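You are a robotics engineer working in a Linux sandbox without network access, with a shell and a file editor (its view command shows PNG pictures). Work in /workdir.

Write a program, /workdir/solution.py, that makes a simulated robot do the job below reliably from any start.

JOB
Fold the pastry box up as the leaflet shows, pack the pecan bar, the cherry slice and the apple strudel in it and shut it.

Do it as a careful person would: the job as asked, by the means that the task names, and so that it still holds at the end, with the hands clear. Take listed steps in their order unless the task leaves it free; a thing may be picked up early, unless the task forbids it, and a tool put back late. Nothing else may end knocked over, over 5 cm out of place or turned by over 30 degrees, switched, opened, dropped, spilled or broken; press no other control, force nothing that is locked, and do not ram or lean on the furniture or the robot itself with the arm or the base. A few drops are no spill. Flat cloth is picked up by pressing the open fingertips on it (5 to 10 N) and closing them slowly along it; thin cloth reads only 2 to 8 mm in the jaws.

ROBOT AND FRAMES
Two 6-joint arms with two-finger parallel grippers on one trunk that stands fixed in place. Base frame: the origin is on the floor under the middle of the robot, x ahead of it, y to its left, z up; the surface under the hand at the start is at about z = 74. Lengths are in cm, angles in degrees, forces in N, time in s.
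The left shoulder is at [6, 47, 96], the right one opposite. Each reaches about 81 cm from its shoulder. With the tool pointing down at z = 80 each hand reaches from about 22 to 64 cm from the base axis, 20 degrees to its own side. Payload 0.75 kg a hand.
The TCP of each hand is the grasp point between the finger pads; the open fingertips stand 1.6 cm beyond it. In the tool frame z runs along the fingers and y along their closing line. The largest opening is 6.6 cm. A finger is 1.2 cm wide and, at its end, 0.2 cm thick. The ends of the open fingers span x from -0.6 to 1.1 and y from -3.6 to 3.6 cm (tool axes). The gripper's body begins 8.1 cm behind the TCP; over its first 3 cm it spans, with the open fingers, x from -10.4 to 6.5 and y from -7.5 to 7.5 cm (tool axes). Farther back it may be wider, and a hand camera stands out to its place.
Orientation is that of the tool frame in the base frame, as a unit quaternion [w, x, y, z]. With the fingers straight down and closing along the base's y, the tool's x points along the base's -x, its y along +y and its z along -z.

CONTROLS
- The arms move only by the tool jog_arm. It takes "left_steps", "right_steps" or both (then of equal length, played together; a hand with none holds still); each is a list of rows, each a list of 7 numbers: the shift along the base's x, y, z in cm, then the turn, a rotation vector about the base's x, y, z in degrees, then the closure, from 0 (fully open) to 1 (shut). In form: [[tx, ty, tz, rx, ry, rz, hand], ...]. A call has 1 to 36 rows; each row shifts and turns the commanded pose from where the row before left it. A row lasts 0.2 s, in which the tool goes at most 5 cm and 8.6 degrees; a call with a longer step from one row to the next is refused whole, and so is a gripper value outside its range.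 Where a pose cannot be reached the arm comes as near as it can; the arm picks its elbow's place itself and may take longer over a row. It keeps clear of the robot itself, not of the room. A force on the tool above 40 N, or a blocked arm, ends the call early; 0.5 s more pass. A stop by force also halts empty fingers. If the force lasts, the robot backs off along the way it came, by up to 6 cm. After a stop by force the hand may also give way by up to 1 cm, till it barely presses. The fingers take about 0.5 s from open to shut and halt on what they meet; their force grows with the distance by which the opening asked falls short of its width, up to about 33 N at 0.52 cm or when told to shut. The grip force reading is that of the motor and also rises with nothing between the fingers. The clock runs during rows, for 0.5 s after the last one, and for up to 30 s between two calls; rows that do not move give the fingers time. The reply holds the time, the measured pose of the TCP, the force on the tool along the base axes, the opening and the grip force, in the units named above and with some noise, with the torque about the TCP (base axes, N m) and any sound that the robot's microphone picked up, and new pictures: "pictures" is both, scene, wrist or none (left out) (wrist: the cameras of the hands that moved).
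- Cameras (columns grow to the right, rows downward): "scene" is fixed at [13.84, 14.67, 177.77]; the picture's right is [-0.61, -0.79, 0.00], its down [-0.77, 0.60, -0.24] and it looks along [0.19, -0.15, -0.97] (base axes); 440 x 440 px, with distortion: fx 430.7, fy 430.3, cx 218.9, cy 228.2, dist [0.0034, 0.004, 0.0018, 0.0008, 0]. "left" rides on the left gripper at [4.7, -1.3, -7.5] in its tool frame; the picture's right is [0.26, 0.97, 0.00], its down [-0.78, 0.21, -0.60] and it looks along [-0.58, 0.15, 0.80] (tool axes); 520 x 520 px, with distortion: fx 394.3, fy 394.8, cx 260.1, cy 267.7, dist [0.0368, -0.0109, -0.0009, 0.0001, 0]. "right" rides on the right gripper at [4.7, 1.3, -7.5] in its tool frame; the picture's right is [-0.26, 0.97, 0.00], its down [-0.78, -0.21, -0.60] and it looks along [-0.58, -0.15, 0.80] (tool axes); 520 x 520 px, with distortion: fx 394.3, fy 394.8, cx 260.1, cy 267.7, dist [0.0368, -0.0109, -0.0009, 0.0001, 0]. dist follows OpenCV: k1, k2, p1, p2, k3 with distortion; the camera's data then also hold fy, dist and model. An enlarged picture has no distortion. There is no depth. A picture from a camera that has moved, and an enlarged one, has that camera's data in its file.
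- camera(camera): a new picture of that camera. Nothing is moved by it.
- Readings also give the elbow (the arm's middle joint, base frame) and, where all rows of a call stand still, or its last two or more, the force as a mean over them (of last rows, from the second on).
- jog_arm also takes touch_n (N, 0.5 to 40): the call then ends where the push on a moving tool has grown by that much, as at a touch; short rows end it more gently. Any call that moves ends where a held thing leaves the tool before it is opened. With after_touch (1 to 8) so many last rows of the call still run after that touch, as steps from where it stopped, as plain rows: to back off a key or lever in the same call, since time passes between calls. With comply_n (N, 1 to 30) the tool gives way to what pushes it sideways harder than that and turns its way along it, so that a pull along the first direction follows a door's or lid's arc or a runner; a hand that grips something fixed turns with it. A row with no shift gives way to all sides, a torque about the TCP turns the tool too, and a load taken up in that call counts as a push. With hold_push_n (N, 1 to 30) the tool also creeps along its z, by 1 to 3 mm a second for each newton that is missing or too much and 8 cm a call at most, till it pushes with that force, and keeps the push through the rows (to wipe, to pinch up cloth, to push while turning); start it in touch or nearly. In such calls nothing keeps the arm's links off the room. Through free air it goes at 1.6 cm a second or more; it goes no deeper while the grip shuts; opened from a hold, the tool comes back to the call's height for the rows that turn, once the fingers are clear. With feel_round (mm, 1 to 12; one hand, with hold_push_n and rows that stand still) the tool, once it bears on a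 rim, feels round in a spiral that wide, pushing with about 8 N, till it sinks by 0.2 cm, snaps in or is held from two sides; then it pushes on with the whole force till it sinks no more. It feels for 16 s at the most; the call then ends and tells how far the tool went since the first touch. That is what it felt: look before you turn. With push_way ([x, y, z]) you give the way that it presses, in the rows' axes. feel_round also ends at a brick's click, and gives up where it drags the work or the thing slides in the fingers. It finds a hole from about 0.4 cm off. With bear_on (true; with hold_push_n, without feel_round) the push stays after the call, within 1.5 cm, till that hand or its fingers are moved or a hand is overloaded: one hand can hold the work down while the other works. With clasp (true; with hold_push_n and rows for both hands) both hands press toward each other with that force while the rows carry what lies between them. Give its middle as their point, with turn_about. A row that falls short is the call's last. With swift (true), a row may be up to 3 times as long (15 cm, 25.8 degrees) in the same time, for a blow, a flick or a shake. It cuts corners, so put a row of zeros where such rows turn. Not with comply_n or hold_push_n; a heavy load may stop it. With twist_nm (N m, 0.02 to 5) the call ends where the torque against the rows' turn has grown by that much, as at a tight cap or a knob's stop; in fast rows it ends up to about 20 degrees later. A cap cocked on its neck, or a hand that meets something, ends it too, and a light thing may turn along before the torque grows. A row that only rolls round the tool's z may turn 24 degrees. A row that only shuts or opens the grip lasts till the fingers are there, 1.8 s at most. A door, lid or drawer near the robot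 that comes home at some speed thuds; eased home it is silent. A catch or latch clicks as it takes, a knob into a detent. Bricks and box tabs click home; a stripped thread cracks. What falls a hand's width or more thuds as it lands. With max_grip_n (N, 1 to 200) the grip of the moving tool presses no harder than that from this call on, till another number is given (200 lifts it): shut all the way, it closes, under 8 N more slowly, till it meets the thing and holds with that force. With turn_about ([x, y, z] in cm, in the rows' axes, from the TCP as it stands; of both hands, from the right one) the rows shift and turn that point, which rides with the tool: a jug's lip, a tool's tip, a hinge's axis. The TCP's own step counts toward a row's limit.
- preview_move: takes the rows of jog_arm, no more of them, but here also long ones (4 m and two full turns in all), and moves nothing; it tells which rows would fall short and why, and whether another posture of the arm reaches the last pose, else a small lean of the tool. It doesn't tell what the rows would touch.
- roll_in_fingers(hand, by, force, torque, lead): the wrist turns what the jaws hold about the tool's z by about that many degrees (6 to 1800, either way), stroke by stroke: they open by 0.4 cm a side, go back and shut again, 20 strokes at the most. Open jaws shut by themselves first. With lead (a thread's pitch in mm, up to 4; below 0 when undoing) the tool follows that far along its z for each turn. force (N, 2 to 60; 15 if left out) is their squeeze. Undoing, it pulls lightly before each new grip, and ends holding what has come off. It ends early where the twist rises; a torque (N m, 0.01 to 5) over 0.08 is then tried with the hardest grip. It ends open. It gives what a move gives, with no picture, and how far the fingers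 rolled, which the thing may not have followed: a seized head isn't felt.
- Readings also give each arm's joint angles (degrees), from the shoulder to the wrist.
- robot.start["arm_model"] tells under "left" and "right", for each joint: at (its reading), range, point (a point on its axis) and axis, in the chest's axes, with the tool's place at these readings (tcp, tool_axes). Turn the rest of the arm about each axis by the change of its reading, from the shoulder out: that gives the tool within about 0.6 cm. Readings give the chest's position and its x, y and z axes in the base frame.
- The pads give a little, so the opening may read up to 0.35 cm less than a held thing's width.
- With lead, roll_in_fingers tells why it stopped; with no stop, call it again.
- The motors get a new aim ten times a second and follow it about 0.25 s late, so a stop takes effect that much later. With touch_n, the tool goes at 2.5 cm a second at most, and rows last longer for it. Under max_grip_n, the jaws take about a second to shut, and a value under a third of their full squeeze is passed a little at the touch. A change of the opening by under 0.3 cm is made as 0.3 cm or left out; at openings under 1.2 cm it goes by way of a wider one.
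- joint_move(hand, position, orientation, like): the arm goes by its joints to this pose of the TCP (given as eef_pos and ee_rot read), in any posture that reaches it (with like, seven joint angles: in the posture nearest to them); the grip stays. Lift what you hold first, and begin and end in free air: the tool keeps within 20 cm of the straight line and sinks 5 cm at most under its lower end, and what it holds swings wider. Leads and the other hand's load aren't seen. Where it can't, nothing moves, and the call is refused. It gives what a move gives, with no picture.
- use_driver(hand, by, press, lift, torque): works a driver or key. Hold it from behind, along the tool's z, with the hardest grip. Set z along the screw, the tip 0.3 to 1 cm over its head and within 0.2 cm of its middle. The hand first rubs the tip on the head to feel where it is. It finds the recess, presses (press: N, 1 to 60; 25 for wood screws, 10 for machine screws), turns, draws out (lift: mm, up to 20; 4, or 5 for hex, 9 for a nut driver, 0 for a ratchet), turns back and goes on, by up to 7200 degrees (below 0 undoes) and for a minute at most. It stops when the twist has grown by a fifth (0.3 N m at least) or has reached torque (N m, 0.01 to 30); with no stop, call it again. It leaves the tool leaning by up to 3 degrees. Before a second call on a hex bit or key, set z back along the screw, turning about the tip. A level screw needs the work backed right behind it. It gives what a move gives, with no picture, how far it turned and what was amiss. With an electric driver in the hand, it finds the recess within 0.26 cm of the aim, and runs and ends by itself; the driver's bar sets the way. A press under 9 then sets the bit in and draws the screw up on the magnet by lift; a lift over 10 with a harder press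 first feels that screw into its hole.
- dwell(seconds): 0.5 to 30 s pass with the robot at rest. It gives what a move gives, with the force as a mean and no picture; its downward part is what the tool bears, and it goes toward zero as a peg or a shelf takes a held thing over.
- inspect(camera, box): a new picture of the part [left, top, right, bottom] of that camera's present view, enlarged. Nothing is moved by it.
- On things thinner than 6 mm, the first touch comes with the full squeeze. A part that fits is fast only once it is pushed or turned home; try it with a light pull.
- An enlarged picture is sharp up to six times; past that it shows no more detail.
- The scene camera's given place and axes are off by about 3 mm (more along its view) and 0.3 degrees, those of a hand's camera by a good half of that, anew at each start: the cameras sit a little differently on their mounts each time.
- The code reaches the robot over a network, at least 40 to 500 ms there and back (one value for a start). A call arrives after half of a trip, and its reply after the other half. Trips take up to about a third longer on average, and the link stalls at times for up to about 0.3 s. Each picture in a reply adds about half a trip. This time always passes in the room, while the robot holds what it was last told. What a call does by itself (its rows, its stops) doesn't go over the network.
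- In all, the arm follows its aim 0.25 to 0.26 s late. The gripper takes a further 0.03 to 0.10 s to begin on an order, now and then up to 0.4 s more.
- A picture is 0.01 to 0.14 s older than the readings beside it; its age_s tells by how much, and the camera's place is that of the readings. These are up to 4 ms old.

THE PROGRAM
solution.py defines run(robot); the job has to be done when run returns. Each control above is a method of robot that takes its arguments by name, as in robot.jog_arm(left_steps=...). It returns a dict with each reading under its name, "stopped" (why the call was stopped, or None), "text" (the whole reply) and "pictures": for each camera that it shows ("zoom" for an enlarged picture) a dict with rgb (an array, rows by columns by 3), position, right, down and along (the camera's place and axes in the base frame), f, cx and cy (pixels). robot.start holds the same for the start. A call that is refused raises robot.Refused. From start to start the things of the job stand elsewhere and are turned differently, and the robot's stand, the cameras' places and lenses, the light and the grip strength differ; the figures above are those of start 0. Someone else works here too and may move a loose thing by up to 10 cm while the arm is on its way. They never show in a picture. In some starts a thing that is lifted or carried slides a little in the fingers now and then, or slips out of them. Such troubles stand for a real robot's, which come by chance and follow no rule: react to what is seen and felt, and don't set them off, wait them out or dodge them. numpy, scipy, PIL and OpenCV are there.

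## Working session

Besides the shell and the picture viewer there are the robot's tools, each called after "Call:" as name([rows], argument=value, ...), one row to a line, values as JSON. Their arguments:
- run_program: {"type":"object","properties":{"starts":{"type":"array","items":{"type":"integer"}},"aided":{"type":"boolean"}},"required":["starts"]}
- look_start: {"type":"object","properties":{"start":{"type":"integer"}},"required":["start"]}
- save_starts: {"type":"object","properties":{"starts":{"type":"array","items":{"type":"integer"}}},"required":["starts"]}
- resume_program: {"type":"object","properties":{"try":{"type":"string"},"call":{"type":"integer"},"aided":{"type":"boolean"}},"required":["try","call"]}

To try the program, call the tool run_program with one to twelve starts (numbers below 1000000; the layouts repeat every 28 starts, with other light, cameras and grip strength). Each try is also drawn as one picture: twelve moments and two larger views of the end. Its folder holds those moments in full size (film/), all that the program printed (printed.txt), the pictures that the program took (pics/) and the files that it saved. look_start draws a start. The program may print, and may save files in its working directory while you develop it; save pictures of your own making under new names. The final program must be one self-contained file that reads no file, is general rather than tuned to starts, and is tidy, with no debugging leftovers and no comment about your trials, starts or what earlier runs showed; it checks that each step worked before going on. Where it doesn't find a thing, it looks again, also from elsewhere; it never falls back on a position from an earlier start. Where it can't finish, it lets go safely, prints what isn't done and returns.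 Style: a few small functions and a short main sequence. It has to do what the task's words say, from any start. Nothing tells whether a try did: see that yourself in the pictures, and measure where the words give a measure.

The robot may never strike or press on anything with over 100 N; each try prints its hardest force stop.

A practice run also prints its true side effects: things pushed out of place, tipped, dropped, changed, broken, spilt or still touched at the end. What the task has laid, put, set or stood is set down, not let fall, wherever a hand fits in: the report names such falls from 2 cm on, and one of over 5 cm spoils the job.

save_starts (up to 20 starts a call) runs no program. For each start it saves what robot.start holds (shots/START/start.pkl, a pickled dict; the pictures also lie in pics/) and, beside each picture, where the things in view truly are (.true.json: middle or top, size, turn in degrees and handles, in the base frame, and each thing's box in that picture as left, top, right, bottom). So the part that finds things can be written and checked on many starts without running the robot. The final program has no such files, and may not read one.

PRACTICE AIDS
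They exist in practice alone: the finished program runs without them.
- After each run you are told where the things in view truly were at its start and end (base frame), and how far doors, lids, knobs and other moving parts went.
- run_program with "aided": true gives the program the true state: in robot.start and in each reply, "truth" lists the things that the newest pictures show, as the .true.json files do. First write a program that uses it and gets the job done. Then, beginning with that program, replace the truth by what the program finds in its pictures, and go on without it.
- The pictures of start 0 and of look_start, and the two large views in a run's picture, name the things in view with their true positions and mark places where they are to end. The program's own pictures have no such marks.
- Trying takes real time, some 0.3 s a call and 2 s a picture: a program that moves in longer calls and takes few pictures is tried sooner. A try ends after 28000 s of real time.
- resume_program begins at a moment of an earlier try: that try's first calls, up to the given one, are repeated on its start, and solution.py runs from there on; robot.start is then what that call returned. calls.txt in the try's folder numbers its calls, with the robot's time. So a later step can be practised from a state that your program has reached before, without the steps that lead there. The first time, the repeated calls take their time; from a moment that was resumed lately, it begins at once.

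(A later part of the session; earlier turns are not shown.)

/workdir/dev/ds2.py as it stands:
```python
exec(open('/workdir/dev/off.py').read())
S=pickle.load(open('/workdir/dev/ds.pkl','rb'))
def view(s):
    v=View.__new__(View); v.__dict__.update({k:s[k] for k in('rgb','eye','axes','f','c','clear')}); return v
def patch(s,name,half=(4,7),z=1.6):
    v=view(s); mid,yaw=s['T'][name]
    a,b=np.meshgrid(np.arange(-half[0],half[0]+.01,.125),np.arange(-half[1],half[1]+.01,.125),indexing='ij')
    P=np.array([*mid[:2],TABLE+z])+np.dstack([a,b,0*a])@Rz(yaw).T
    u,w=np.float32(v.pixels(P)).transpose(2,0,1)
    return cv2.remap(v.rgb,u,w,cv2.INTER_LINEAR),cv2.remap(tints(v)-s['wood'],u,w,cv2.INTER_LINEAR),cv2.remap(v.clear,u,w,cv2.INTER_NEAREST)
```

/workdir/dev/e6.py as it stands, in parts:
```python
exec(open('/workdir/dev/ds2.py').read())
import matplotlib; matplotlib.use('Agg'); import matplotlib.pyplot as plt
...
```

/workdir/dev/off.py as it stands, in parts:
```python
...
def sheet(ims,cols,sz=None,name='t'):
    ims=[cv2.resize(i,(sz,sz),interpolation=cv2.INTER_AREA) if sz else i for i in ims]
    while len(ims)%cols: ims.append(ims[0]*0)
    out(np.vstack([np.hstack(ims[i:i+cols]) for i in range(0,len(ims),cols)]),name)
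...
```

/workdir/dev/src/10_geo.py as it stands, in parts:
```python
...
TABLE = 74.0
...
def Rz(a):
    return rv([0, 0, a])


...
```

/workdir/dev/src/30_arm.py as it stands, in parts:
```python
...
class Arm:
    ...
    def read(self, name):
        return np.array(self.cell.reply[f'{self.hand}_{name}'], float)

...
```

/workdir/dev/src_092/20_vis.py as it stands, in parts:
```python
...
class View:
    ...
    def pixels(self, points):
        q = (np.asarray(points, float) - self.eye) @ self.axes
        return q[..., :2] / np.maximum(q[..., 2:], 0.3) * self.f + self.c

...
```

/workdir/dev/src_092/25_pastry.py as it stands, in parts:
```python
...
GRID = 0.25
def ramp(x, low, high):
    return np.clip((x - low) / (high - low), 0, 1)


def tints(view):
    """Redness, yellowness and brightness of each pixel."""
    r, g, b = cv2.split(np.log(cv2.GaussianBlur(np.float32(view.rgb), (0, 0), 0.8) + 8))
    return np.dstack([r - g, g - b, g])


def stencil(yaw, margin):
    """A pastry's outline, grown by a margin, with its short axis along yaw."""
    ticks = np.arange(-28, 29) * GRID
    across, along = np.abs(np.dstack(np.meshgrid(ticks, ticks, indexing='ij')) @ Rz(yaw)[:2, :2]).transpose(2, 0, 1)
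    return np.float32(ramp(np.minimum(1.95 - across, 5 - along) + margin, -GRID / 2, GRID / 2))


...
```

```bash
cd /workdir/dev; cat src/60_walls.py src/70_pack.py src/75_lid.py
```

```text
# ---------------------------------------------------------------- the ears and the front wall
def fold_ear(cell, arm, name):
    """One finger sweeps the ear half way in; the other then pinches it flat against the side."""
    sx, sy = np.sign(PANELS[name][3][0])
    out, end = sx * cell.box.R[:, 0], sy * cell.box.R[:, 1]
    corner = cell.at(8.4 * sx, 8.6 * sy, 0)

    def poses(R, stations):
        return [(*put(fingertip(), corner + (inner + outer) / 2 * out + beyond * end + z * UP, R), outer - inner)
                for inner, outer, beyond, z in stations]
    sweep = [(x - 5.6, x, y, 1.2) for x, y in ((3, 3.7), (0.3, 3.7), (-1.4, 3.7), (-2.6, 2.9), (-3.4, 1.4), (-3.5, -0.6))]
    change = [(-8.8, -3.2, 4.2, 1.6), (-1.7, 3.9, 5.4, 2)]
    pinch = [(-1.7, 3.4, 2.6, 2), (-2.7, 2.4, 0.6, 2), (-2.7, 2.4, -1.2, 2), (-2.4, 1.1, -2.8, 2), (-0.6, 0.6, -2.8, 2)]
    choices = [rv(-aside * cell.box.R[:, 1]) @ leaning(arm, corner, out, end, tilt)
               for aside in (0, 4, 8, 12) for tilt in range(26, 44, 2)]
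    R = easiest(arm, choices, lambda R: poses(R, sweep + change + pinch), 10)
    p = poses(R, sweep)[0][0]
    travel(arm, p + 6 * UP, R, height=TABLE + 9)
    arm.set_opening(5.6, 0, max_grip_n=SQUEEZE)
    arm.move(p + UP, R, step=1.5)
    arm.settle(0.25)
    arm.follow(poses(R, sweep), step=0.8, rest=1)
    arm.follow(poses(R, change), step=1.5)
    arm.follow(poses(R, pinch[:3]), step=0.8)
    arm.follow(poses(R, pinch[3:]), step=0.25)
    arm.set_opening(0, 4)
    log('felt', name, arm.read('opening'))  #dev
    arm.follow(poses(R, [(-3, 1.4, -2.8, 2)]), step=0.25, rest=1)
    arm.follow(poses(R, [(-3.2, 2.4, 3, 2), (-3.2, 2.4, 4, 8)]), step=1.2)
    cell.expect(name, 92, 12)
    cell.doubt(0.3, 1.5, **{PANELS[name][0]: 3})


def fold_ears(cell, arm, holder, end):
    """Folds both ears at one end in. The holder stays on the base."""
    y = 9 if end == 'back' else -9
    hold(cell, holder, arm, y)
    for name in (f'left {end} ear', f'right {end} ear'):
        for _ in range(3):
            if cell.box.angles[name] < 78:
                fold_ear(cell, arm, name)
                inspect(cell, arm, 0, y, maybe=[{name: 10}, {name: 50}])
        if cell.box.angles[name] < 78:
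            raise Trouble(f'the {name} does not stay in')


# Angles of the front, its top and its inner wall; the hand's tilt; Y of the finger behind the wall.
LIFT = ((20, 11, 50, 32, -19), (45, 10, 48, 30, -17), (66, 9, 46, 30, -14), (77, 12, 60, 30, -11))
ROLL = ((60, 5, 22, 30, -16), (76, 6, 26, 30, -13), (84, 8, 38, 30, -11.3), (84, 10, 58, 30, -10.5),
        (83, 12, 84, 30, -10.1), (84, 22, 112, 25, -9.5), (88, 38, 124, 13, -9.2), (90, 58, 116, 4, -9.2))


def roll_poses(arm, box, stages):
    """Two poses that bring the leading finger to the inner wall, then those that roll the wall over."""
    X, Y, _ = box.R.T
    if box.angles['front'] < 20:
        low = box.point([3, -18.4, 0], 'inner') * [1, 1, 0] + (TABLE + 0.7) * UP
        stations = [(low + ahead * Y + up * UP, 33, 0.3) for ahead, up in ((-1.3, 6), (-1.3, 0), (-0.3, 0), (1.1, 1.3))]
    else:
        stations = [(box.point([3, -17.6, -off], 'inner') + up * UP, 30, 5) for off, up in ((2.5, 4), (1.5, 0))]
    for front, top, inner, tilt, behind in stages:
        tip = box.bent({'front': front, 'top': top, 'inner': inner}).point([3, -17.6, 0], 'inner')
        stations.append((tip, tilt, np.clip(((tip - box.p) @ Y - behind) / cosd(tilt), 0.3, 6)))

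    def poses(upright):
        lead = fingertip(np.sign(upright[:, 1] @ Y), 1) * [0, 1, 0]
        return [(*put(fingertip() + opening * lead, tip, rv(tilt * X) @ upright), opening)
                for tip, tilt, opening in stations]
    return poses(easiest(arm, [leaning(arm, box.p, Y, -X, aside) for aside in range(0, 28, 2)], poses, 8))


def reach_front(arm, above, near):
    travel(arm, *above[:2], height=TABLE + 11)
    arm.set_opening(above[2], 1, max_grip_n=200)
    arm.follow([near], step=1)
    arm.settle(0.2)


def lift_front(cell):
    """Bends the front up by its inner wall, so that it stays about half way."""
    arm = cell.right
    if not cell.left.load.any():
        hold(cell, cell.left, arm, -9)
    for _ in range(3):
        above, low, touching, lifting, *rising = roll_poses(arm, cell.box, LIFT)
        reach_front(arm, above, low)
        arm.follow([touching], step=0.5)
        arm.follow([lifting], step=0.5, load=3 * cell.box.R[:, 1])
        arm.follow(rising, step=0.5, turn=2)
        arm.follow([rising[1], (rising[1][0] + 2 * UP - 4 * cell.box.R[:, 1], rising[1][1])], step=1, load=np.zeros(3))
        flat = dict(cell.box.angles)
        for name, angle, spread in (('front', 42, 10), ('top', 6, 5), ('inner', 35, 10)):
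            cell.expect(name, angle, spread)
        cell.doubt(0.3, 1.5)
        inspect(cell, arm, 0, -11, 28, 25, maybe=[flat])
        if cell.box.angles['front'] >= 20:
            return
    raise Trouble('the front wall does not come up')


def roll_front(arm, poses):
    """Rolls the inner wall over the ears and pinches the double wall. Tells whether that came together."""
    above, near, *rising, flat, sloping, steep, upright = poses
    reach_front(arm, above, near)
    arm.follow(rising, step=0.5, turn=2)
    way = -UP - 0.2 * arm.cell.box.R[:, 1]
    arm.follow([flat], step=0.3, load=10 * way)
    for force in np.minimum(30, np.arange(16, 66, 2)):
        if not 3.3 < arm.tip()[2] < 5.8 or not arm.follow([flat], rest=6, load=force * way):
            break
    if arm.tip()[2] > 3.5:
        return False
    arm.follow([sloping], step=0.3, turn=2, load=-8 * UP)
    arm.follow([steep, upright], step=0.3, turn=2, load=-8 * UP)
    arm.set_opening(0, 4)
    return 0.5 < arm.read('opening') < 1.3


def press_ridge(arm, point, R, force):
    """Pushes on the wall's top, ever harder, till it clicks. Tells whether the fingertips stayed on it."""
    clicks = arm.cell.clicks
    arm.move(*put(fingertip(), point + 1.2 * UP, R), step=1, rest=1)
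    arm.settle()
    arm.move(*put(fingertip(), point, R), step=0.3)
    for felt in (10, 18, 24, 27, 29, *[force] * 4):
        stayed = arm.move(*arm.goal(), rest=5, load=arm.firmer(felt)) and arm.tip()[2] > 4.45
        if arm.cell.clicks > clicks or not stayed:
            break
    lift_off(arm, 2.5)
    return stayed


def tab_axes(cell, aside, tilt):
    """Tool axes that lean over the left side, between the robot's body and the right hand."""
    toward = cell.box.R @ [-sind(aside), cosd(aside), 0]
    return frame(-UP * cosd(tilt) - toward * sind(tilt), -toward)


def press_tabs(cell):
    """The left hand presses the wall's top till the tabs click into their slots."""
    arm, holder, Y, clicks = cell.left, cell.right, cell.box.R[:, 1], cell.clicks
    ridge = cell.at(-6.2, holder.tip()[1] + 0.25, 5.1)
    choices = [tab_axes(cell, *lean) for lean in ((74, 41), (74, 38), (74, 35), (74, 32), (66, 36), (60, 33), (74, 44))]
    lift_off(arm, 7)
    arm.swing(*put(fingertip(), ridge + 2 * UP - 9 * choices[-1][:, 2], choices[-1]))
    R = min(choices, key=lambda R: arm.shortfall([put(fingertip(), ridge + z * UP, R) for z in (1.5, 0)], -46 * UP))
    for squeeze in (8, 2):
        if holder.read('grip_force') > 12:
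            holder.set_opening(0, 3, max_grip_n=squeeze)
    for inward in (0, -0.3, 0.3, 0, -0.6, 0.6):
        if cell.clicks == clicks:
            press_ridge(arm, ridge + inward * Y, R, 31)
    arm.move(*put(fingertip(), ridge + 4 * UP - 9 * R[:, 2], R))
    return cell.clicks > clicks


def press_home(cell):
    """The right hand lets the locked wall go and presses its top flat, the fingertips turned across it."""
    arm, ridge = cell.right, cell.at(3, cell.right.tip()[1] + 0.3, 5.1)
    arm.push(np.zeros(3))
    arm.set_opening(3)
    lift_off(arm, 7)
    park(cell.left)
    R = easiest(arm, [arm.goal()[1] @ Rz(turn) for turn in (90, -90)], lambda R: [put(fingertip(), ridge, R)])
    arm.swing(*put(fingertip(), ridge + 3 * UP, R))
    arm.set_opening(0.2, max_grip_n=SQUEEZE)
    for inward in (0, -0.3, 0.3):
        if press_ridge(arm, ridge + inward * cell.box.R[:, 1], R, 32):
            return


def lock_front(cell):
    """Rolls the front wall over the ears and locks its tabs."""
    arm = cell.right
    for _ in range(3):
        hold(cell, cell.left, arm, -9)
        poses = roll_poses(arm, cell.box, ROLL)
        if roll_front(arm, poses) and press_tabs(cell):
            cell.mark('clicked')  #dev
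            cell.doubt(0.6, 2)
            for name in ('front', 'top', 'inner', 'left', 'right', 'left front ear', 'right front ear'):
                cell.expect(name, 89, 1)
            return press_home(cell)
        if not cell.left.load.any():
            pin(cell, cell.left)
        arm.follow(poses[-4:1:-1], step=0.5, turn=3, load=np.zeros(3), max_grip_n=200)
        lift_off(arm, 6)
        lift_off(cell.left)
        park(cell.left)
        cell.doubt(0.6, 2, left=4, right=4)
        for name, angle in (('front', 50), ('top', 25), ('inner', 65)):
            cell.expect(name, angle, 15)
        inspect(cell, arm, 0, -9, 28, 25, maybe=[{'front': 88, 'top': 30, 'inner': 110}])
    raise Trouble('the tabs of the front wall do not lock')


# ---------------------------------------------------------------- packing
PAD, SOFT = np.array([0.42, 0, 1.0]), 3.5
# Where each pastry is lowered and where it is laid, across the box; the cherry slice moves the pecan bar up.
LANES = {'pecan bar': (3.9, 3.9), 'cherry slice': (-1.5, 0.55), 'apple strudel': (-4.4, -4.4)}


def pastry_axes(cell, name, middle, yaw):
    """The tool's axes for taking the pastry and for laying it lengthwise in the box.

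    One that lies far out is taken askew, which the jaws put right, and at need with one finger higher."""
    arm, (X, Y, _) = cell.right, cell.box.R.T
    lane = cell.at(LANES[name][0], 0, 2)
    lays = [leaning(arm, lane, X, -Y, tilt) for tilt in range(0, 41, 4)]
    for skew, roll in ((0, 0), (8, 0), (16, 0), (16, 6), (22, 6), (22, 12), (22, 18), (22, 24)):
        choices = [(Rz(yaw + flip + a) @ Ry(b) @ cell.box.R.T @ lay, lay)
                   for lay in lays for flip in (0, 180) for a in {skew, -skew} for b in {roll, -roll}]
        with contextlib.suppress(Trouble):
            return easiest(arm, choices, lambda axes: [put(PAD, point + z * UP, R) for z in (0, 7)
                                                       for point, R in zip((middle, lane), axes)], 10, 4)
    raise Trouble(f'the {name} is out of reach')


def take_pastry(cell, name, middle, yaw, sure):
    """Grips the pastry softly, unless its place is unsure and a last look misses it. Gives the tool's axes for laying it."""
    arm = cell.right
    R, lay = pastry_axes(cell, name, middle, yaw)
    p = put(PAD, middle + 3 * UP, R)[0]
    travel(arm, p + R @ [2.5, 0, -7], R, height=TABLE + 11)
    found = spot(arm.view(), cell.wood, name, middle, 3, 0.4)
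    offset = np.abs((found[0] - middle) @ Rz(yaw))[:2] if found else np.full(2, np.inf)
    if not sure and (np.any(offset > (1.2, 4.5)) or abs(sind(found[1] - yaw)) > 0.25):
        return None
    point = np.array([*middle[:2], TABLE + PASTRIES[name] - 0.3 - 1.3 * abs(R[2, 1])])
    in_box = np.abs(cell.in_box_frame(point)[:2]).max() < 8
    arm.follow([(*put(PAD, point + 3.5 * UP, R), 4.9 if in_box else 6)], step=1.5)
    arm.settle(0.2)
    arm.move(*put(PAD, point, R), step=0.7)
    arm.set_opening(0, 6, max_grip_n=SOFT)
    return lay


def holds_pastry(arm):
    return 2.3 < arm.read('opening') < 4.6


def carry_to_lane(cell, name, R):
    """Carries the pastry over its lane, looks at the box and sets it down. Tells whether it got there."""
    arm, (p0, R0), (lowered, laid) = cell.right, cell.right.goal(), LANES[name]

    def pose(x, z):
        return put(PAD, cell.at(x, 0.2, THICK + PASTRIES[name] - 0.7 + z), R)
    if not (holds_pastry(arm) and arm.move(p0 + 6.5 * UP, R0, step=1.2) and holds_pastry(arm)):
        return False
    cell.doubt(0.1, 0.2)
    corners = np.array([cell.at(lowered + x, y, z) for x in (-2.1, 2.1) for y in (-6, 6) for z in (6.5, 9.5)])
    if not (arm.swing(*pose(lowered, 6.5)) and holds_pastry(arm) and cell.look(arm, held=corners)):
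        return False
    arm.move(*pose(lowered, 3.2), step=1.2)
    arm.settle(0.15)
    return holds_pastry(arm) and arm.move(*pose(lowered, 0.3), step=0.6) and holds_pastry(arm) \
        and arm.follow([pose(laid, 0.3), pose(laid, 0)], step=0.3)


def lay_pastry(cell, name, R):
    """Sets what the right hand holds down in its lane, or else where it lay."""
    arm, (p0, R0), width, there = cell.right, cell.right.goal(), cell.right.read('opening'), False
    with contextlib.suppress(Trouble):
        there = carry_to_lane(cell, name, R)
    if not there and holds_pastry(arm):
        travel(arm, p0 + 2 * UP, R0, height=p0[2] + 6.5)
        arm.move(p0, R0, step=0.7)
    arm.set_opening(max(width, 3.4) + 0.7, 3)
    lift_off(arm, 8)


def pack(cell, name):
    """Takes the pastry from wherever it lies till it is seen lying in its lane."""
    near, before = cell.tray[0], np.zeros(3)
    for attempt in range(6):
        middle, yaw = find_pastry(cell, name, near)
        X, Y, _ = cell.in_box_frame(middle)
        if abs(X - LANES[name][1]) < 1.1 and abs(Y) < 2.6 and abs(sind(yaw - cell.box.yaw())) < 0.16:
            return
        if attempt:
            inspect(cell, cell.right, 0, 0)
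        lay = take_pastry(cell, name, middle, yaw, np.linalg.norm(middle - before) < 1)
        if lay is not None:
            lay_pastry(cell, name, lay)
        near, before = cell.at(*cell.right.tip()), middle
    raise Trouble(f'the {name} does not come to lie in the box')


# ---------------------------------------------------------------- the lid
AJAR = [{'back': back, 'lid': lid, 'right wing': 88 if lid > 60 else 65}
        for back, lid in ((0, 0), (16, 0), (35, 28), (52, 54), (88, 72), (90, 91))]
# The arguments of lid_pose: till the back wall stands, round the lid's edge, and till both wings are in.
UPRIGHT = ((8, 0, 20, 58), (16, 0, 12, 58), (40, 5, 11, 58), (52, 14, 10, 56), (60, 24, 9, 54), (66, 28, 5, 52),
           (72, 30, 3.5, 50), (80, 32, 3.5, 48))
ROUND = ((4, 45), (4, 43, 15, 11), (4, 41, 22, 19, 5.9), (4, 40, 24, 26, 5.1))
WINGS_IN = ((40, 4.2, 36, 24, 29, 5.1), (50, 4.5, 36, 24, 30, 5.1), (60, 5, 36, 23, 30, 5.1), (64, 6, 38, 14, 18, 5.8),
            (68, 7.5, 42, 0, 0, 5), (74, 9, 45, 0, 0, 2))


def wing_pose(box, back=0.0):
    """The pose in which the fingers have the left wing at the angle at which it enters the box and rubs on its side."""
    X, Y, _ = box.R.T
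    R = frame(-UP * cosd(40) - Y * sind(40), X)
    R = rv(0.85 * back * X) @ rv(-5 * Y) @ (R if R[2, 0] < 0 else R @ Rz(180))
    box = box.bent({'back': back, 'lid': back / 20, 'left wing': 85})
    return put(fingertip(), box.point([-9.4, 22.4, THICK / 2], 'left wing'), R)


def raise_lid(cell):
    """Bends the lid up by its left wing, so that a finger fits under it."""
    arm, (p, R) = cell.left, wing_pose(cell.box)
    travel(arm, p + 6 * UP, R, height=TABLE + 9)
    arm.set_opening(3.5, 0, max_grip_n=8)
    arm.move(p + 0.2 * UP, R, step=1)
    arm.settle(0.12, 4)
    arm.set_opening(0, 4)
    if not 0.1 < arm.read('opening') < 0.7:
        raise Trouble('the left wing is not between the fingers')
    arm.follow([wing_pose(cell.box, back) for back in np.linspace(8, 80, 10)], step=1, turn=3)
    arm.set_opening(4)
    lift_off(arm, 4)


def guard_pose(cell, opening):
    """The right hand's lower fingertip on the front wall; the upper one guides the flap in as it opens."""
    point, Y = cell.at(0, -8.5, 5), cell.box.R[:, 1]
    R = leaning(cell.right, point, Y, -Y, 45)
    return put(fingertip(-np.sign(R[2, 1]), opening), point, R)


def lid_pose(arm, back, lid, u, tilt, aside=0, roll=0, opening=OPEN):
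    """One fingertip on the lid's outer face, u from its crease. Leaning aside and rolling take the other
    round the lid's edge to the right wing."""
    box = arm.cell.box.bent({'back': back, 'lid': lid})
    X, along = box.R[:, 0], box.frames()['lid'][0][:, 1]
    R = rv(-aside * along) @ rv(-tilt * X) @ leaning(arm, box.p, X, -X, 0) @ Rz(roll)
    return *put(fingertip(-np.sign(R[:, 1] @ X), opening), box.point([3.8, 13.4 + u, -0.35], 'lid'), R), opening


def push_lid(arm, lid, *hand):
    """Pushes the lid on to this angle, the harder the more the hand lags."""
    pose = lid_pose(arm, 91, lid, *hand)
    inward = arm.cell.box.R @ [0, -cosd(lid), -sind(lid)]
    for force in range(3, 16, 3):
        arm.follow([pose], step=0.5, turn=3, load=force * inward)
        if (pose[0] - arm.pose()[0]) @ inward < 0.5:
            return
    raise Trouble('the lid is stuck')


def shut_lid(cell):
    """The right hand holds the box; the left one pushes the lid over and holds the springy right wing in."""
    arm, guard, Y = cell.left, cell.right, cell.box.R[:, 1]
    back, lid = cell.box.angles['back'], cell.box.angles['lid']
    p, R = guard_pose(cell, 0)
    press_on(guard, p + R @ fingertip(), R, 18)
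    inspect(cell, arm, 0, 20, 36)
    if np.linalg.norm(guard.pose()[0] - guard_pose(cell, 0)[0]) > 1.2:
        raise Trouble('the box cannot be held down')
    if back < 10:
        raise_lid(cell)
        cell.mark('raised')  #dev
    if lid < 42:
        poses = [lid_pose(arm, *station) for station in UPRIGHT] + [lid_pose(arm, 91, 25, *hand) for hand in ROUND]
    else:
        poses = [lid_pose(arm, back, lid, *hand) for hand in ROUND] + [lid_pose(arm, 85, 40, 2.5, *ROUND[-1][1:])]
    travel(arm, poses[0][0] + 15 * UP + 3 * Y, poses[0][1], height=arm.goal()[0][2])
    arm.set_opening(OPEN, 0, max_grip_n=SQUEEZE)
    arm.follow(poses[:-3], step=1.2, turn=3)
    arm.follow(poses[-3:], step=0.5, turn=3, load=-3 * Y)
    for station in WINGS_IN:
        push_lid(arm, *station)
    guard.follow([(*guard_pose(cell, 1.2), 1.2)], step=0.2, rest=2)
    push_lid(arm, 82, 10.5, 45, 0, 0, 0.2)
    guard.push(np.zeros(3))
    guard.move(guard.goal()[0] + 8 * (UP - Y), guard.goal()[1])
    arm.follow([lid_pose(arm, 90, 90, 12, 45, 0, 0, 0.2)], step=0.3, rest=3, load=-10 * UP)
    lift_off(arm, 14)


def is_shut(cell):
    """Looks with each hand at how the lid stands."""
    for arm, y in ((cell.left, 8), (cell.right, 0)):
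        park(arm.other())
        inspect(cell, arm, 0, y, 36, maybe=AJAR)
    return cell.box.angles['back'] > 83 and cell.box.angles['back'] + cell.box.angles['lid'] > 175
```

```bash
cd /workdir/dev; cat src/78_main.py src/90_dev.py mall.py; cat off.py; cat s.sh lk.sh
```

```text
# ---------------------------------------------------------------- the job
def get_bearings(cell):
    """Finds the blank and the tray; seeing the blank from several sides shows each arm's errors."""
    find_blank(cell)
    inspect(cell, cell.left, 0, 10, 30, -30)
    park(cell.left)
    inspect(cell, cell.right, 0, -5, 34)
    inspect(cell, cell.right, 0, -8, 24, 30)
    cell.tray = find_pastry(cell, 'cherry slice')
    park(cell.right)


def between_the_hands(cell):
    return clear_of_tray(cell, 21.5, [(39, y, -11) for y in np.arange(14.5, 22, 0.5)])


def fold_sides(cell):
    """The blank is first slid to where the left hand reaches its left edge."""
    for _ in range(4):
        edge, pinch = cell.at(-12.9, 0, 0)[0], Pinch(cell, cell.left, 'left', 0, 4.5)
        shift = np.array([np.clip(edge, 28, 31) - edge, max(0, 15.5 - cell.box.p[1]), 0])
        if edge > 26 and pinch.room(pinch.side) > 8 or np.linalg.norm(shift) < 1 or pinch.angle > 70:
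            break
        slide(cell, shift)
        inspect(cell, cell.left, 0, 0, 32)
    crease(cell, 'left', 0, 4.5, 134, 70)
    place_box(cell, between_the_hands(cell))
    crease(cell, 'right', 3, 4.5, 134, 70)


def fold_all_ears(cell):
    """The inner wall is raised a little first, while the hand that does it has room there."""
    crease(cell, 'inner', 0, 5.0, 100, 12)
    place_box(cell, between_the_hands(cell))
    inspect(cell, cell.left, 0, 9)
    fold_ears(cell, cell.left, cell.right, 'back')
    lift_off(cell.right)
    park(cell.right)
    fold_ears(cell, cell.right, cell.left, 'front')


def fold_front(cell):
    if cell.box.angles['front'] < 20:
        lift_front(cell)
        cell.mark('lifted')  #dev
        park(cell.right)
        lift_off(cell.left)
    place_box(cell, clear_of_tray(cell, 14, [(38.6, y, 0) for y in np.arange(10, 15, 0.5)]))
    cell.mark('placed')  #dev
    if cell.box.angles['top'] < 78:
        lock_front(cell)
    park(cell.right)


def crease_lid(cell):
    """The flap and the left wing are to stand upright; the right wing is left springy, to hold the lid shut."""
    inspect(cell, cell.left, 0, 0)
    place_box(cell, clear_of_tray(cell, 11.5, [(41.2, y, 8 - 2 * y) for y in np.arange(4, 11, 0.5)]), 10)
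    crease(cell, 'flap', 0, 3.7, 170, 89)
    crease(cell, 'left wing', 23, 3.7, 152, 84)
    crease(cell, 'right wing', 23, 3.7, 116, 59)
    park(cell.left)


def pack_pastries(cell):
    inspect(cell, cell.right, 0, 0)
    for name in LANES:
        pack(cell, name)


def shut_box(cell):
    if not is_shut(cell):
        shut_lid(cell)
        cell.doubt(0.5, 2)
        for name in ('back', 'lid', 'flap', 'left wing', 'right wing'):
            cell.expect(name, 90, 5)
        if not is_shut(cell):
            raise Trouble('the lid does not stay shut')
    park(cell.right)


def any_of(*creases):
    return [{name: angle} for name in creases for angle in (5, 50, 90)]


# Each step, what it is for, and how the creases may stand after a trouble in it.
STEPS = ((get_bearings, 'finding the blank and the pastries', []),
         (fold_sides, 'folding the sides up', any_of('left', 'right')),
         (fold_all_ears, 'folding the ears in', any_of(*[name for name in CREASES if 'ear' in name])),
         (fold_front, 'locking the front wall', [{'front': 88, 'top': 30, 'inner': 110}, {'front': 50, 'top': 15, 'inner': 50}]),
         (crease_lid, "folding the lid's flap and wings", any_of('flap', 'left wing', 'right wing')),
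         (pack_pastries, 'packing the pastries', []),
         (shut_box, 'shutting the lid', AJAR))


def let_go(cell):
    """Draws both hands back from the work, the one that holds it down last, and takes them aside."""
    for arm in sorted((cell.left, cell.right), key=lambda arm: -arm.load[2]):
        with contextlib.suppress(Trouble):
            arm.push(np.zeros(3))
            arm.set_opening(min(OPEN, arm.read('opening') + 1.5))
            p, R = arm.goal()
            arm.move(p - 5 * R[:, 2], R, step=1)
        with contextlib.suppress(Trouble):
            park(arm)


def take_stock(cell, maybe):
    """Looks anew at where the box is and how its creases stand."""
    cell.doubt(1, 4, **{name.replace(' ', '_'): 8 for angles in maybe for name in angles})
    for arm in (cell.left, cell.right):
        inspect(cell, arm, 0, 4, 36, maybe=maybe)
        park(arm)


def attempt(cell, step, maybe):
    """Does a step, going at it again after a trouble. Gives the last trouble if it cannot be done."""
    trouble = None
    for _ in range(3):
        try:
            if trouble and cell.tray:
                take_stock(cell, maybe)
            return step(cell)
        except Trouble as error:
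            trouble = error
            log('==== TROUBLE', cell.calls, error, traceback.format_exc()[-500:].replace('\n', '|'))  #dev
            let_go(cell)
    return trouble


def run(robot):
    cell = Cell(robot)
    for i, (step, _, maybe) in enumerate(STEPS):
        trouble = attempt(cell, step, maybe)
        if trouble:
            print(f'Stopped, since {trouble}. Not done:', '; '.join(what for _, what, _ in STEPS[i:]) + '.')
            return
    print('The box is folded, packed and shut.')
TN={'front':'front wall','top':'wall top','inner':'inner wall','back':'back wall','lid':'lid','flap':'lid flap','left':'left side','right':'right side','left wing':'left lid wing','right wing':'right lid wing'}
SHORT={n:''.join(w[0] for w in n.split()).upper() if ' ' in n else n for n in NAMES}
def take_truth(s):
    for t in s.reply.get('truth') or []: s.truth[t['name'].replace('pastry box ','')]=t
def true_angles(s): return {n:s.truth[TN.get(n,n)]['now'] for n in CREASES if TN.get(n,n) in s.truth}
LAST={}
def moved(t,every):
    now=np.array([*t['centre'][:2],t['yaw']/3])
    if not every and np.abs(now-LAST.get('@',0)).max()<0.45: return ''
    LAST['@']=now; return f" @{t['centre'][0]},{t['centre'][1]},{t['yaw']:.0f}"
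def state(s,every=False):
    try: return state0(s,every)
    finally: LAST.update(true_angles(s))
def state0(s,every):
    t=s.truth.get('pastry box')
    return (' '.join(f'{SHORT[n]}={a:.1f}' for n,a in true_angles(s).items() if abs(a)>2.5 and (every or abs(a-LAST.get(n,0))>0.25))+moved(t,every)+(f" z{t['centre'][2]} tilt{t['tilt']}" if t['tilt'] or t['centre'][2]>74.25 else '')) if t else ''
def trace(s,arm,force=False):
    r=s.reply; extra=[l[:160] for l in r['text'].split('\n') if not any(l.startswith(k) for k in ('stops so','time_s','left_','right_','chest','left joints','right joints','pictures','truth'))]
    if s.verbose or force or extra or r['stopped']:
        (p,R),(p0,R0)=arm.pose(),arm.goal(); B=s.box.R
        v=lambda a,n:','.join(f'{x:.{n}f}' for x in a)
        log(f"{s.calls}{arm.hand[0]}",v(B.T@(p+R@fingertip()-s.box.p),1),'e'+v(B.T@(p-p0),1),'F'+v(B.T@arm.read('contact_force'),0),*(['M'+v(B.T@arm.read('torque'),1),'r'+v(B.T@rvec(R@R0.T),1)] if s.verbose>1 else []),f"w{arm.read('opening'):.2f}/{arm.read('grip_force'):.0f}",NOTE.pop() if NOTE else '',state(s),(r['stopped'] or '')[:90],*extra)
NOTE=[]
def compare(s,tag):
    ta=true_angles(s); t=s.truth.get('pastry box'); yaw=atand(s.box.R[1,0],s.box.R[0,0])
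    log(f'{s.calls:3d}  ',tag,('err '+str(np.array([*(s.box.p[:2]-t['centre'][:2]),yaw-t['yaw']]).round(1))) if t else f'box {s.box.p[:2]} {yaw:.1f}',' '.join(f"{SHORT[n]}={a:.0f}±{s.spread(n):.0f}"+(f'({ta[n]:.0f})' if n in ta else '') for n,a in s.box.angles.items() if n!='base' and (s.spread(n)>1.5 or abs(a-ta.get(n,0))>1.5)))
def overlay(v,box,col=(0,0,255)):
    im=v.rgb.copy(); uv=v.linearised(box,box.p)[0]
    for (x,y) in uv: cv2.circle(im,(int(x*4+.5),int(y*4+.5)),4,col,-1,cv2.LINE_AA,2)
    return im
def shot(s,view,box,quality):
    n=len(s.shots); s.shots.append(s.calls)
    cv2.imwrite(f'fit_{s.calls:04d}.jpg',overlay(view,box)[...,::-1])
def snapshot(s):
    d={k:v for k,v in s.__dict__.items() if k not in('robot','reply','left','right','box')}
    d['box']=(s.box.p,s.box.R,s.box.angles)
    for h in('left','right'): d[h]={k:v for k,v in getattr(s,h).__dict__.items() if k!='cell'}
    return d
def mark(s,name):
    log(f'==== {name} call {s.calls} t={s.reply["time_s"]}',state(s,True)); pickle.dump(snapshot(s),open(f'ck_{name}.pkl','wb'))
SNAPS={}
REPLIES={}
def snap(s):
    SNAPS[s.calls]=pickle.dumps(snapshot(s))
    REPLIES[s.calls]={**{k:v for k,v in s.reply.items() if k not in ('pictures','text','arm_model')},'sent':{h:getattr(s,h).sent for h in ('left','right')}}
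def restore(s,d):
    s.box=Box(*d.pop('box'))
    for h in('left','right'): getattr(s,h).__dict__.update(d.pop(h))
    s.__dict__.update(d); s.take_truth()
def zoom(s,P=None,half=14):
    p=s.reply['pictures'].get('scene') if 0 else getattr(s,'scene_cam',None)
    if p is None:
        p=s.call('camera',camera='scene')['pictures']['scene']; p=s.scene_cam={k:v for k,v in p.items() if k!='rgb'}
    P=s.at(0,0,2) if P is None else P
    Q=(P-p['position'])@np.column_stack([p['right'],p['down'],p['along']]); u=p['f']*Q[:2]/Q[2]+[p['cx'],p['cy']]
    w=half*p['f']/Q[2]; u=np.clip(u,w,440-w)
    r=s.call('inspect',camera='scene',box=[int(x) for x in (u[0]-w,u[1]-w,u[0]+w,u[1]+w)])
    cv2.imwrite(f'fit_{s.calls:04d}.jpg',r['pictures']['zoom']['rgb'][...,::-1])
for f in (snap,take_truth,trace,compare,shot,mark,zoom): setattr(Cell,f.__name__,f)
class HOOK:
    cell=None
    def pastry(name,view,middle,yaw):
        t=HOOK.cell.truth.get(name); im=view.rgb.copy()
        cv2.polylines(im,[np.int32(view.pixels(middle+np.array([(1.95,5,0),(1.95,-5,0),(-1.95,-5,0),(-1.95,5,0)])@Rz(yaw).T))],True,(0,0,255))
        cv2.imwrite(f'fit_{HOOK.cell.calls:04d}.jpg',im[...,::-1])
        return t and f"err {(middle-t['centre'])[:2].round(1)} {(yaw-t['yaw']+90)%180-90:.0f} z{t['centre'][2]} tilt{t['tilt']}"
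def run(robot):
    cell=HOOK.cell=Cell(robot)
    if 'RESUME' in globals():
        import base64; restore(cell,pickle.loads(base64.b64decode(RESUME)))
    try: main(cell)
    except Exception: log(traceback.format_exc()[-900:])
    pickle.dump(SNAPS,open('snaps.pkl','wb')); pickle.dump(REPLIES,open('replies.pkl','wb'))
    log('==== end call',cell.calls,'t',cell.reply['time_s'],state(cell,True))
def main(cell):
    cell.verbose=1
    for i,(step,_,creases) in enumerate(STEPS):
        if i<getattr(cell,'stage',0): continue
        trouble=attempt(cell,step,creases)
        if trouble: log('==== GAVE UP',trouble); break
        cell.stage=i+1; cell.mark(step.__name__)
    cell.call('dwell',seconds=10); cell.call('camera',camera='scene')
import os,glob,json,sys; os.chdir('/tmp')
for f in sorted(glob.glob('/workdir/dev/src/*.py')):
    exec(compile(open(f).read(),f,'exec'))
from PIL import Image
def out(im,name='t'): Image.fromarray(im).save(f'/workdir/pics/{name}.png')
def sheet(ims,cols,sz=None,name='t'):
    ims=[cv2.resize(i,(sz,sz),interpolation=cv2.INTER_AREA) if sz else i for i in ims]
    while len(ims)%cols: ims.append(ims[0]*0)
    out(np.vstack([np.hstack(ims[i:i+cols]) for i in range(0,len(ims),cols)]),name)
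class Fake:
    def __init__(s,n):
        s.start=pickle.load(open(f'/workdir/shots/{n}/start.pkl','rb')); s.th={}
        for f in glob.glob(f'/workdir/shots/{n}/pics/*.true.json'):
            for t in json.load(open(f))['things']: s.th[t['name']]=t
#!/bin/bash
# s.sh n [pattern]: summary of the last n runs
for d in $(ls -d /workdir/runs/* | tail -${1:-1}); do echo "## $(basename $d) $(grep -c FAILED $d/log.txt) failed looks"; grep -E "${2:-====|Trouble|Error}" $d/log.txt | cut -c1-${W:-200} | sed 's/==== //' | tail -n ${N:-12}; done
#!/bin/bash
# lk.sh run from: the looks of a run from a mark on, in short
awk "/==== $2/,/${3:-XXXX}/" /workdir/runs/$1/log.txt | grep -vE '^ *[0-9]+[lr] ' | grep -E "look|expect|felt|spot" | sed -E 's/\[[-0-9, ]*\] step \[[^]]*\]//; s/(top|inner)=[-0-9]+±[0-9]+\([0-9]+\) ?//g; s/look[0-9]+ //' | cut -c1-130 | paste -sd' ' | sed 's/   expect/\nexp/g; s/  */ /g'
```

```bash
cd /workdir/dev; cat > e7.py <<'E'
exec(open('/workdir/dev/ds2.py').read())
from collections import Counter
print(Counter((s['name']) for s in S), len(set(s['run'] for s in S)))
# per run, pecan patch statistics
rows=[]
for s in S:
    if 'pecan bar' not in s['fresh'] or 'pecan bar' not in s['T']: continue
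    rgb,t,cl=patch(s,'pecan bar')
    body=np.zeros(cl.shape,bool); body[32-13:32+14,56-37:56+38]=1
    m=body&(cl>0)
    if m.sum()<0.8*body.sum(): continue
    q=lambda a:np.percentile(a[m],[10,50,90])
    rows.append((s['run'],s['call'],s['name'],s['score'],q(t[...,0]),q(t[...,1]),q(t[...,2]),s['wood'],rgb))
seen={}
for r in rows:
    seen.setdefault(r[0],[]).append(r)
for k,v in seen.items():
    r=min(v,key=lambda r:r[4][1])
    print(k,len(v),r[1],r[2][:5],r[3],'red',r[4],'yel',r[5],'lit',r[6],'wood',r[7])
ims=[min(v,key=lambda r:r[4][1])[8] for v in seen.values()]
ims=[cv2.resize(i,None,fx=1.5,fy=1.5) for i in ims]
sheet(ims,8)
E
python3 e7.py
```

```text
Counter({'pecan bar': 198, 'cherry slice': 137, 'apple strudel': 74}) 37
074_start15 2 16 cherr 0.91 red [0.05 0.22 0.28] yel [-0.14 -0.01  0.06] lit [-0.72 -0.31  0.13] wood [0.27 0.31 4.79]
074_start2 2 13 cherr 0.92 red [0.1  0.17 0.22] yel [-0.11  0.    0.09] lit [-0.49 -0.39 -0.26] wood [0.3  0.28 4.78]
074_start22 1 15 cherr 0.93 red [0.09 0.19 0.22] yel [-0.09 -0.04  0.06] lit [-0.56 -0.4  -0.18] wood [0.25 0.27 4.84]
075_start12 3 14 cherr 0.48 red [0.1  0.16 0.21] yel [-0.1  -0.03  0.06] lit [-0.43 -0.31 -0.21] wood [0.25 0.2  4.45]
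075_start2 2 13 cherr 0.93 red [0.11 0.17 0.22] yel [-0.11  0.    0.09] lit [-0.49 -0.4  -0.26] wood [0.3  0.28 4.77]
075_start3 2 15 cherr 0.93 red [0.11 0.18 0.22] yel [-0.1  -0.04  0.04] lit [-0.58 -0.42 -0.2 ] wood [0.28 0.24 4.83]
075_start4 2 13 cherr 0.9 red [0.06 0.12 0.21] yel [-0.13 -0.07  0.06] lit [-0.43 -0.27 -0.14] wood [0.23 0.26 4.79]
081_start19 1 15 cherr 0.92 red [0.07 0.15 0.24] yel [-0.13 -0.04  0.1 ] lit [-0.46 -0.34 -0.27] wood [0.26 0.17 4.83]
081_start2 2 13 cherr 0.92 red [0.1  0.17 0.22] yel [-0.11  0.    0.09] lit [-0.5  -0.39 -0.26] wood [0.3  0.28 4.77]
081_start3 2 15 cherr 0.93 red [0.11 0.18 0.22] yel [-0.1  -0.03  0.04] lit [-0.59 -0.43 -0.23] wood [0.28 0.24 4.82]
081_start4 2 13 cherr 0.89 red [0.06 0.12 0.21] yel [-0.13 -0.07  0.05] lit [-0.42 -0.27 -0.14] wood [0.23 0.26 4.78]
081_start7 2 14 cherr 0.85 red [0.08 0.18 0.25] yel [-0.15 -0.03  0.11] lit [-0.66 -0.32 -0.24] wood [0.26 0.25 4.83]
083_start1 2 17 cherr 0.89 red [0.04 0.12 0.22] yel [-0.14 -0.    0.2 ] lit [-0.69 -0.27 -0.16] wood [0.28 0.27 4.64]
083_start10 12 727 pecan 0.76 red [0.08 0.16 0.25] yel [-0.14 -0.04  0.11] lit [-0.63 -0.48 -0.39] wood [0.29 0.25 4.74]
083_start12 21 767 pecan 0.48 red [-0.04  0.09  0.22] yel [-0.19 -0.1   0.05] lit [-0.29  0.07  0.27] wood [0.25 0.2  4.45]
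083_start19 10 744 pecan 0.69 red [0.06 0.13 0.24] yel [-0.13 -0.06  0.1 ] lit [-0.49 -0.36 -0.29] wood [0.26 0.17 4.83]
083_start2 10 13 cherr 0.93 red [0.12 0.17 0.22] yel [-0.11 -0.    0.08] lit [-0.49 -0.39 -0.27] wood [0.3  0.28 4.77]
083_start3 20 729 pecan 0.49 red [-0.18  0.05  0.22] yel [-0.23 -0.12  0.06] lit [-0.76 -0.22  0.29] wood [0.28 0.24 4.83]
083_start4 2 13 cherr 0.89 red [0.07 0.13 0.21] yel [-0.13 -0.07  0.06] lit [-0.43 -0.28 -0.15] wood [0.23 0.26 4.79]
083_start7 2 14 cherr 0.86 red [0.08 0.18 0.25] yel [-0.14 -0.03  0.11] lit [-0.7  -0.33 -0.23] wood [0.26 0.25 4.83]
092_start1 2 17 cherr 0.87 red [0.04 0.12 0.22] yel [-0.14 -0.01  0.19] lit [-0.72 -0.27 -0.15] wood [0.28 0.28 4.64]
092_start10 8 13 cherr 0.92 red [0.09 0.16 0.24] yel [-0.12 -0.01  0.09] lit [-0.5  -0.4  -0.31] wood [0.29 0.25 4.73]
092_start12 14 790 pecan 0.49 red [-0.04  0.08  0.21] yel [-0.2  -0.11  0.05] lit [-0.22  0.09  0.31] wood [0.25 0.2  4.45]
092_start19 7 15 cherr 0.91 red [0.07 0.14 0.24] yel [-0.13 -0.04  0.1 ] lit [-0.46 -0.34 -0.27] wood [0.26 0.17 4.83]
092_start2 10 13 cherr 0.92 red [0.1  0.17 0.22] yel [-0.11  0.    0.09] lit [-0.48 -0.39 -0.26] wood [0.3  0.28 4.77]
092_start3 9 721 cherr 0.88 red [-0.72 -0.02  0.24] yel [-0.03  0.06  0.14] lit [-0.49 -0.15  0.02] wood [0.28 0.24 4.82]
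092_start4 2 13 cherr 0.89 red [0.06 0.12 0.21] yel [-0.13 -0.07  0.06] lit [-0.42 -0.27 -0.14] wood [0.23 0.26 4.79]
092_start7 15 876 cherr 0.76 red [0.09 0.18 0.24] yel [-0.13 -0.02  0.13] lit [-0.58 -0.23 -0.08] wood [0.26 0.25 4.83]
095_start1 23 1062 pecan 0.55 red [0.04 0.12 0.22] yel [-0.14 -0.01  0.19] lit [-0.74 -0.28 -0.15] wood [0.28 0.28 4.64]
095_start19 8 749 pecan 0.68 red [0.06 0.13 0.24] yel [-0.13 -0.06  0.1 ] lit [-0.45 -0.32 -0.25] wood [0.26 0.17 4.83]
095_start34 14 909 pecan 0.52 red [0.05 0.11 0.21] yel [-0.13 -0.06  0.08] lit [-0.34 -0.19 -0.12] wood [0.21 0.18 4.54]
095_start36 12 752 pecan 0.5 red [0.01 0.1  0.23] yel [-0.16 -0.08  0.08] lit [-0.58 -0.24 -0.09] wood [0.28 0.22 4.66]
095_start37 7 771 pecan 0.66 red [-0.12  0.12  0.21] yel [-0.11 -0.05  0.08] lit [-0.31 -0.2  -0.12] wood [0.22 0.2  4.55]
095_start4 15 831 pecan 0.61 red [-0.03  0.08  0.22] yel [-0.17 -0.01  0.07] lit [-0.65 -0.38 -0.31] wood [0.23 0.26 4.79]
095_start41 9 15 cherr 0.93 red [0.03 0.1  0.21] yel [-0.15 -0.09  0.07] lit [-0.49 -0.38 -0.31] wood [0.27 0.26 4.62]
095_start48 8 864 pecan 0.72 red [0.04 0.14 0.23] yel [-0.14 -0.04  0.08] lit [-1.02 -0.46 -0.32] wood [0.29 0.28 4.81]
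095_start7 8 854 pecan 0.68 red [0.05 0.17 0.26] yel [-0.16 -0.01  0.23] lit [-0.71 -0.4  -0.26] wood [0.26 0.25 4.94]
```

View /workdir/pics/t.png

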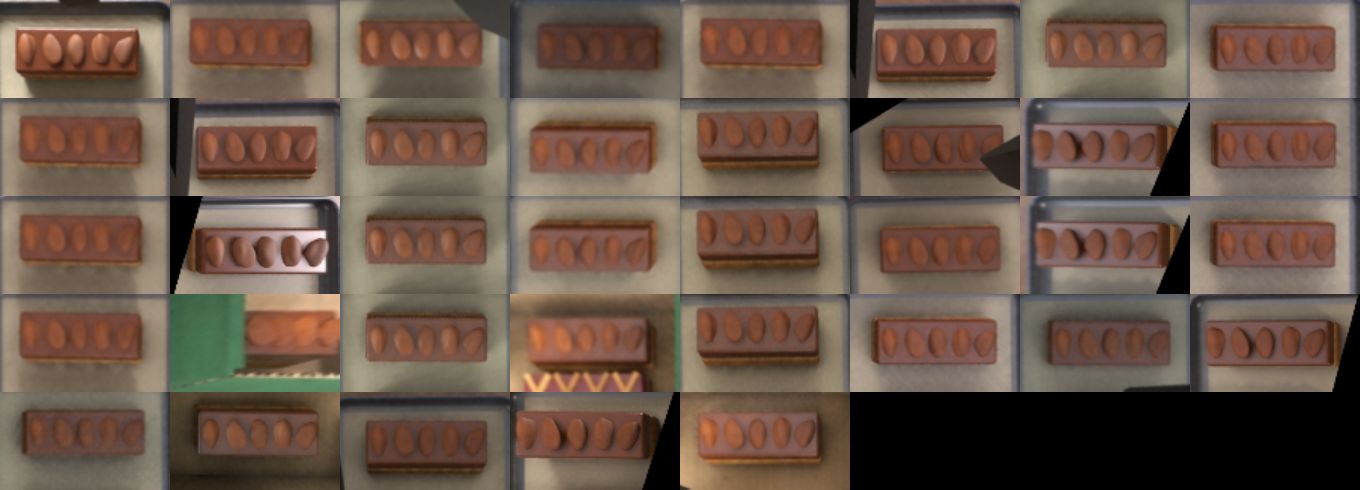

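```bash
cd /workdir/dev; cat > e8.py <<'E'
exec(open('/workdir/dev/ds2.py').read())
import sys
def maps(s,centre,reach):
    v=view(s); ticks=np.arange(-reach-7,reach+7,GRID)
    points=centre+np.dstack([*np.meshgrid(ticks,ticks,indexing='ij'),np.zeros((len(ticks),)*2)])
    u,w=np.float32(v.pixels(points)).transpose(2,0,1)
    red,yellow,light=cv2.split(cv2.remap(tints(v)-s['wood'],u,w,cv2.INTER_LINEAR))
    clear=np.float32(cv2.remap(v.clear,u,w,cv2.INTER_NEAREST))
    return points,red,yellow,light,clear
ST={y:(stencil(y,0),stencil(y,.8)-stencil(y,0),stencil(y,-.6)) for y in range(0,180,4)}
def score(like,lattice,clear,name):
    best=np.full(like.shape,-9,np.float32); by=np.zeros(like.shape)
    for y,(body,ring,core) in ST.items():
        sc=cv2.filter2D(like,-1,body/body.sum()-0.6*ring/ring.sum())+0.4*cv2.filter2D(1-clear,-1,body/body.sum())
        l=ramp(cv2.filter2D(lattice,-1,core/core.sum()),.1,.22); sc-=.5*(1-l if name=='cherry slice' else l)
        by[sc>best]=y; best=np.maximum(best,sc)
    return best,by
V={'old':lambda r,y,l:ramp(r,.05,.13),
   'hue':lambda r,y,l:np.maximum(ramp(r,.05,.13),ramp(r-y,.07,.14)*ramp(r,-.1,-.03)),
   'hue2':lambda r,y,l:ramp(r-y,.05,.13)*ramp(r,-.1,-.03),
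   'mix':lambda r,y,l:ramp(r-.6*y,.05,.12),
   'mix2':lambda r,y,l:ramp(r-.4*y,.04,.10)}
R=[]
for i,s in enumerate(S):
    if 'pecan bar' not in s['T']: continue
    if s['run'][:3] in('074','075','081') : continue
    d=s['axes'][:,2]; centre=s['eye']+d*(TABLE+1.6-s['eye'][2])/d[2]; dist=np.linalg.norm(centre-s['eye'])
    points,red,yellow,light,clear=maps(s,centre,min(22,dist/2+3))
    hue=yellow-red
    lattice=ramp(hue-cv2.GaussianBlur(hue,(0,0),2),.02,.08)*ramp(light,-.3,-.1)*ramp(red+yellow,-.05,.05)*clear
    mid,yaw=s['T']['pecan bar']; rel=(points-[*mid[:2],TABLE+1.6])@Rz(yaw)
    near=(np.abs(rel[...,0])<1.2)&(np.abs(rel[...,1])<1.8); far=(np.abs(rel[...,0])>3)|(np.abs(rel[...,1])>8)
    body=(np.abs(rel[...,0])<1.9)&(np.abs(rel[...,1])<5)
    vis=clear[body].sum()/(15.2*40) if 'pecan bar' in s['fresh'] else 0
    row=dict(i=i,vis=vis,dist=dist)
    for k,f in V.items():
        b,by=score(np.float32(f(red,yellow,light))*clear,lattice,clear,'pecan bar')
        t=np.where(near,b,-9); j=np.unravel_index(t.argmax(),t.shape); fl=np.where(far,b,-9); jf=np.unravel_index(fl.argmax(),t.shape)
        row[k]=(t[j],fl[jf],rel[j][0],rel[j][1],(by[j]-yaw+90)%180-90,points[jf])
    R.append(row)
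pickle.dump(R,open('/workdir/dev/e8.pkl','wb'))
for k in V:
    g=[r for r in R if r['vis']>.85 and r['dist']>20]; c=[r for r in R if r['vis']>.6 and r['dist']<=20]
    print(k,len(g),'true',np.percentile([r[k][0] for r in g],[0,2,10,50,90]),'close',len(c),np.percentile([r[k][0] for r in c] or [0],[0,10,50]),'false',np.percentile([r[k][1] for r in R],[50,90,98,100]),'err',np.array([r[k][2:5] for r in g]).std(0))
E
time python3 e8.py
```

```text
old 242 true [0.46 0.48 0.54 0.73 0.9 ] close 0 [0. 0. 0.] false [0.4  0.46 0.49 0.67] err [0.37 0.62 1.79]
hue 242 true [0.65 0.69 0.76 0.88 0.93] close 0 [0. 0. 0.] false [0.41 0.47 0.52 0.76] err [0.38 0.51 1.51]
hue2 242 true [0.56 0.68 0.78 0.89 0.91] close 0 [0. 0. 0.] false [0.4  0.45 0.5  0.58] err [0.41 0.5  1.19]
mix 242 true [0.63 0.65 0.82 0.91 0.93] close 0 [0. 0. 0.] false [0.4  0.46 0.5  0.61] err [0.38 0.48 1.3 ]
mix2 242 true [0.59 0.62 0.78 0.9  0.93] close 0 [0. 0. 0.] false [0.4  0.46 0.5  0.65] err [0.37 0.53 1.33]
real	7m17.928s
user	7m14.926s
sys	0m1.461s
```

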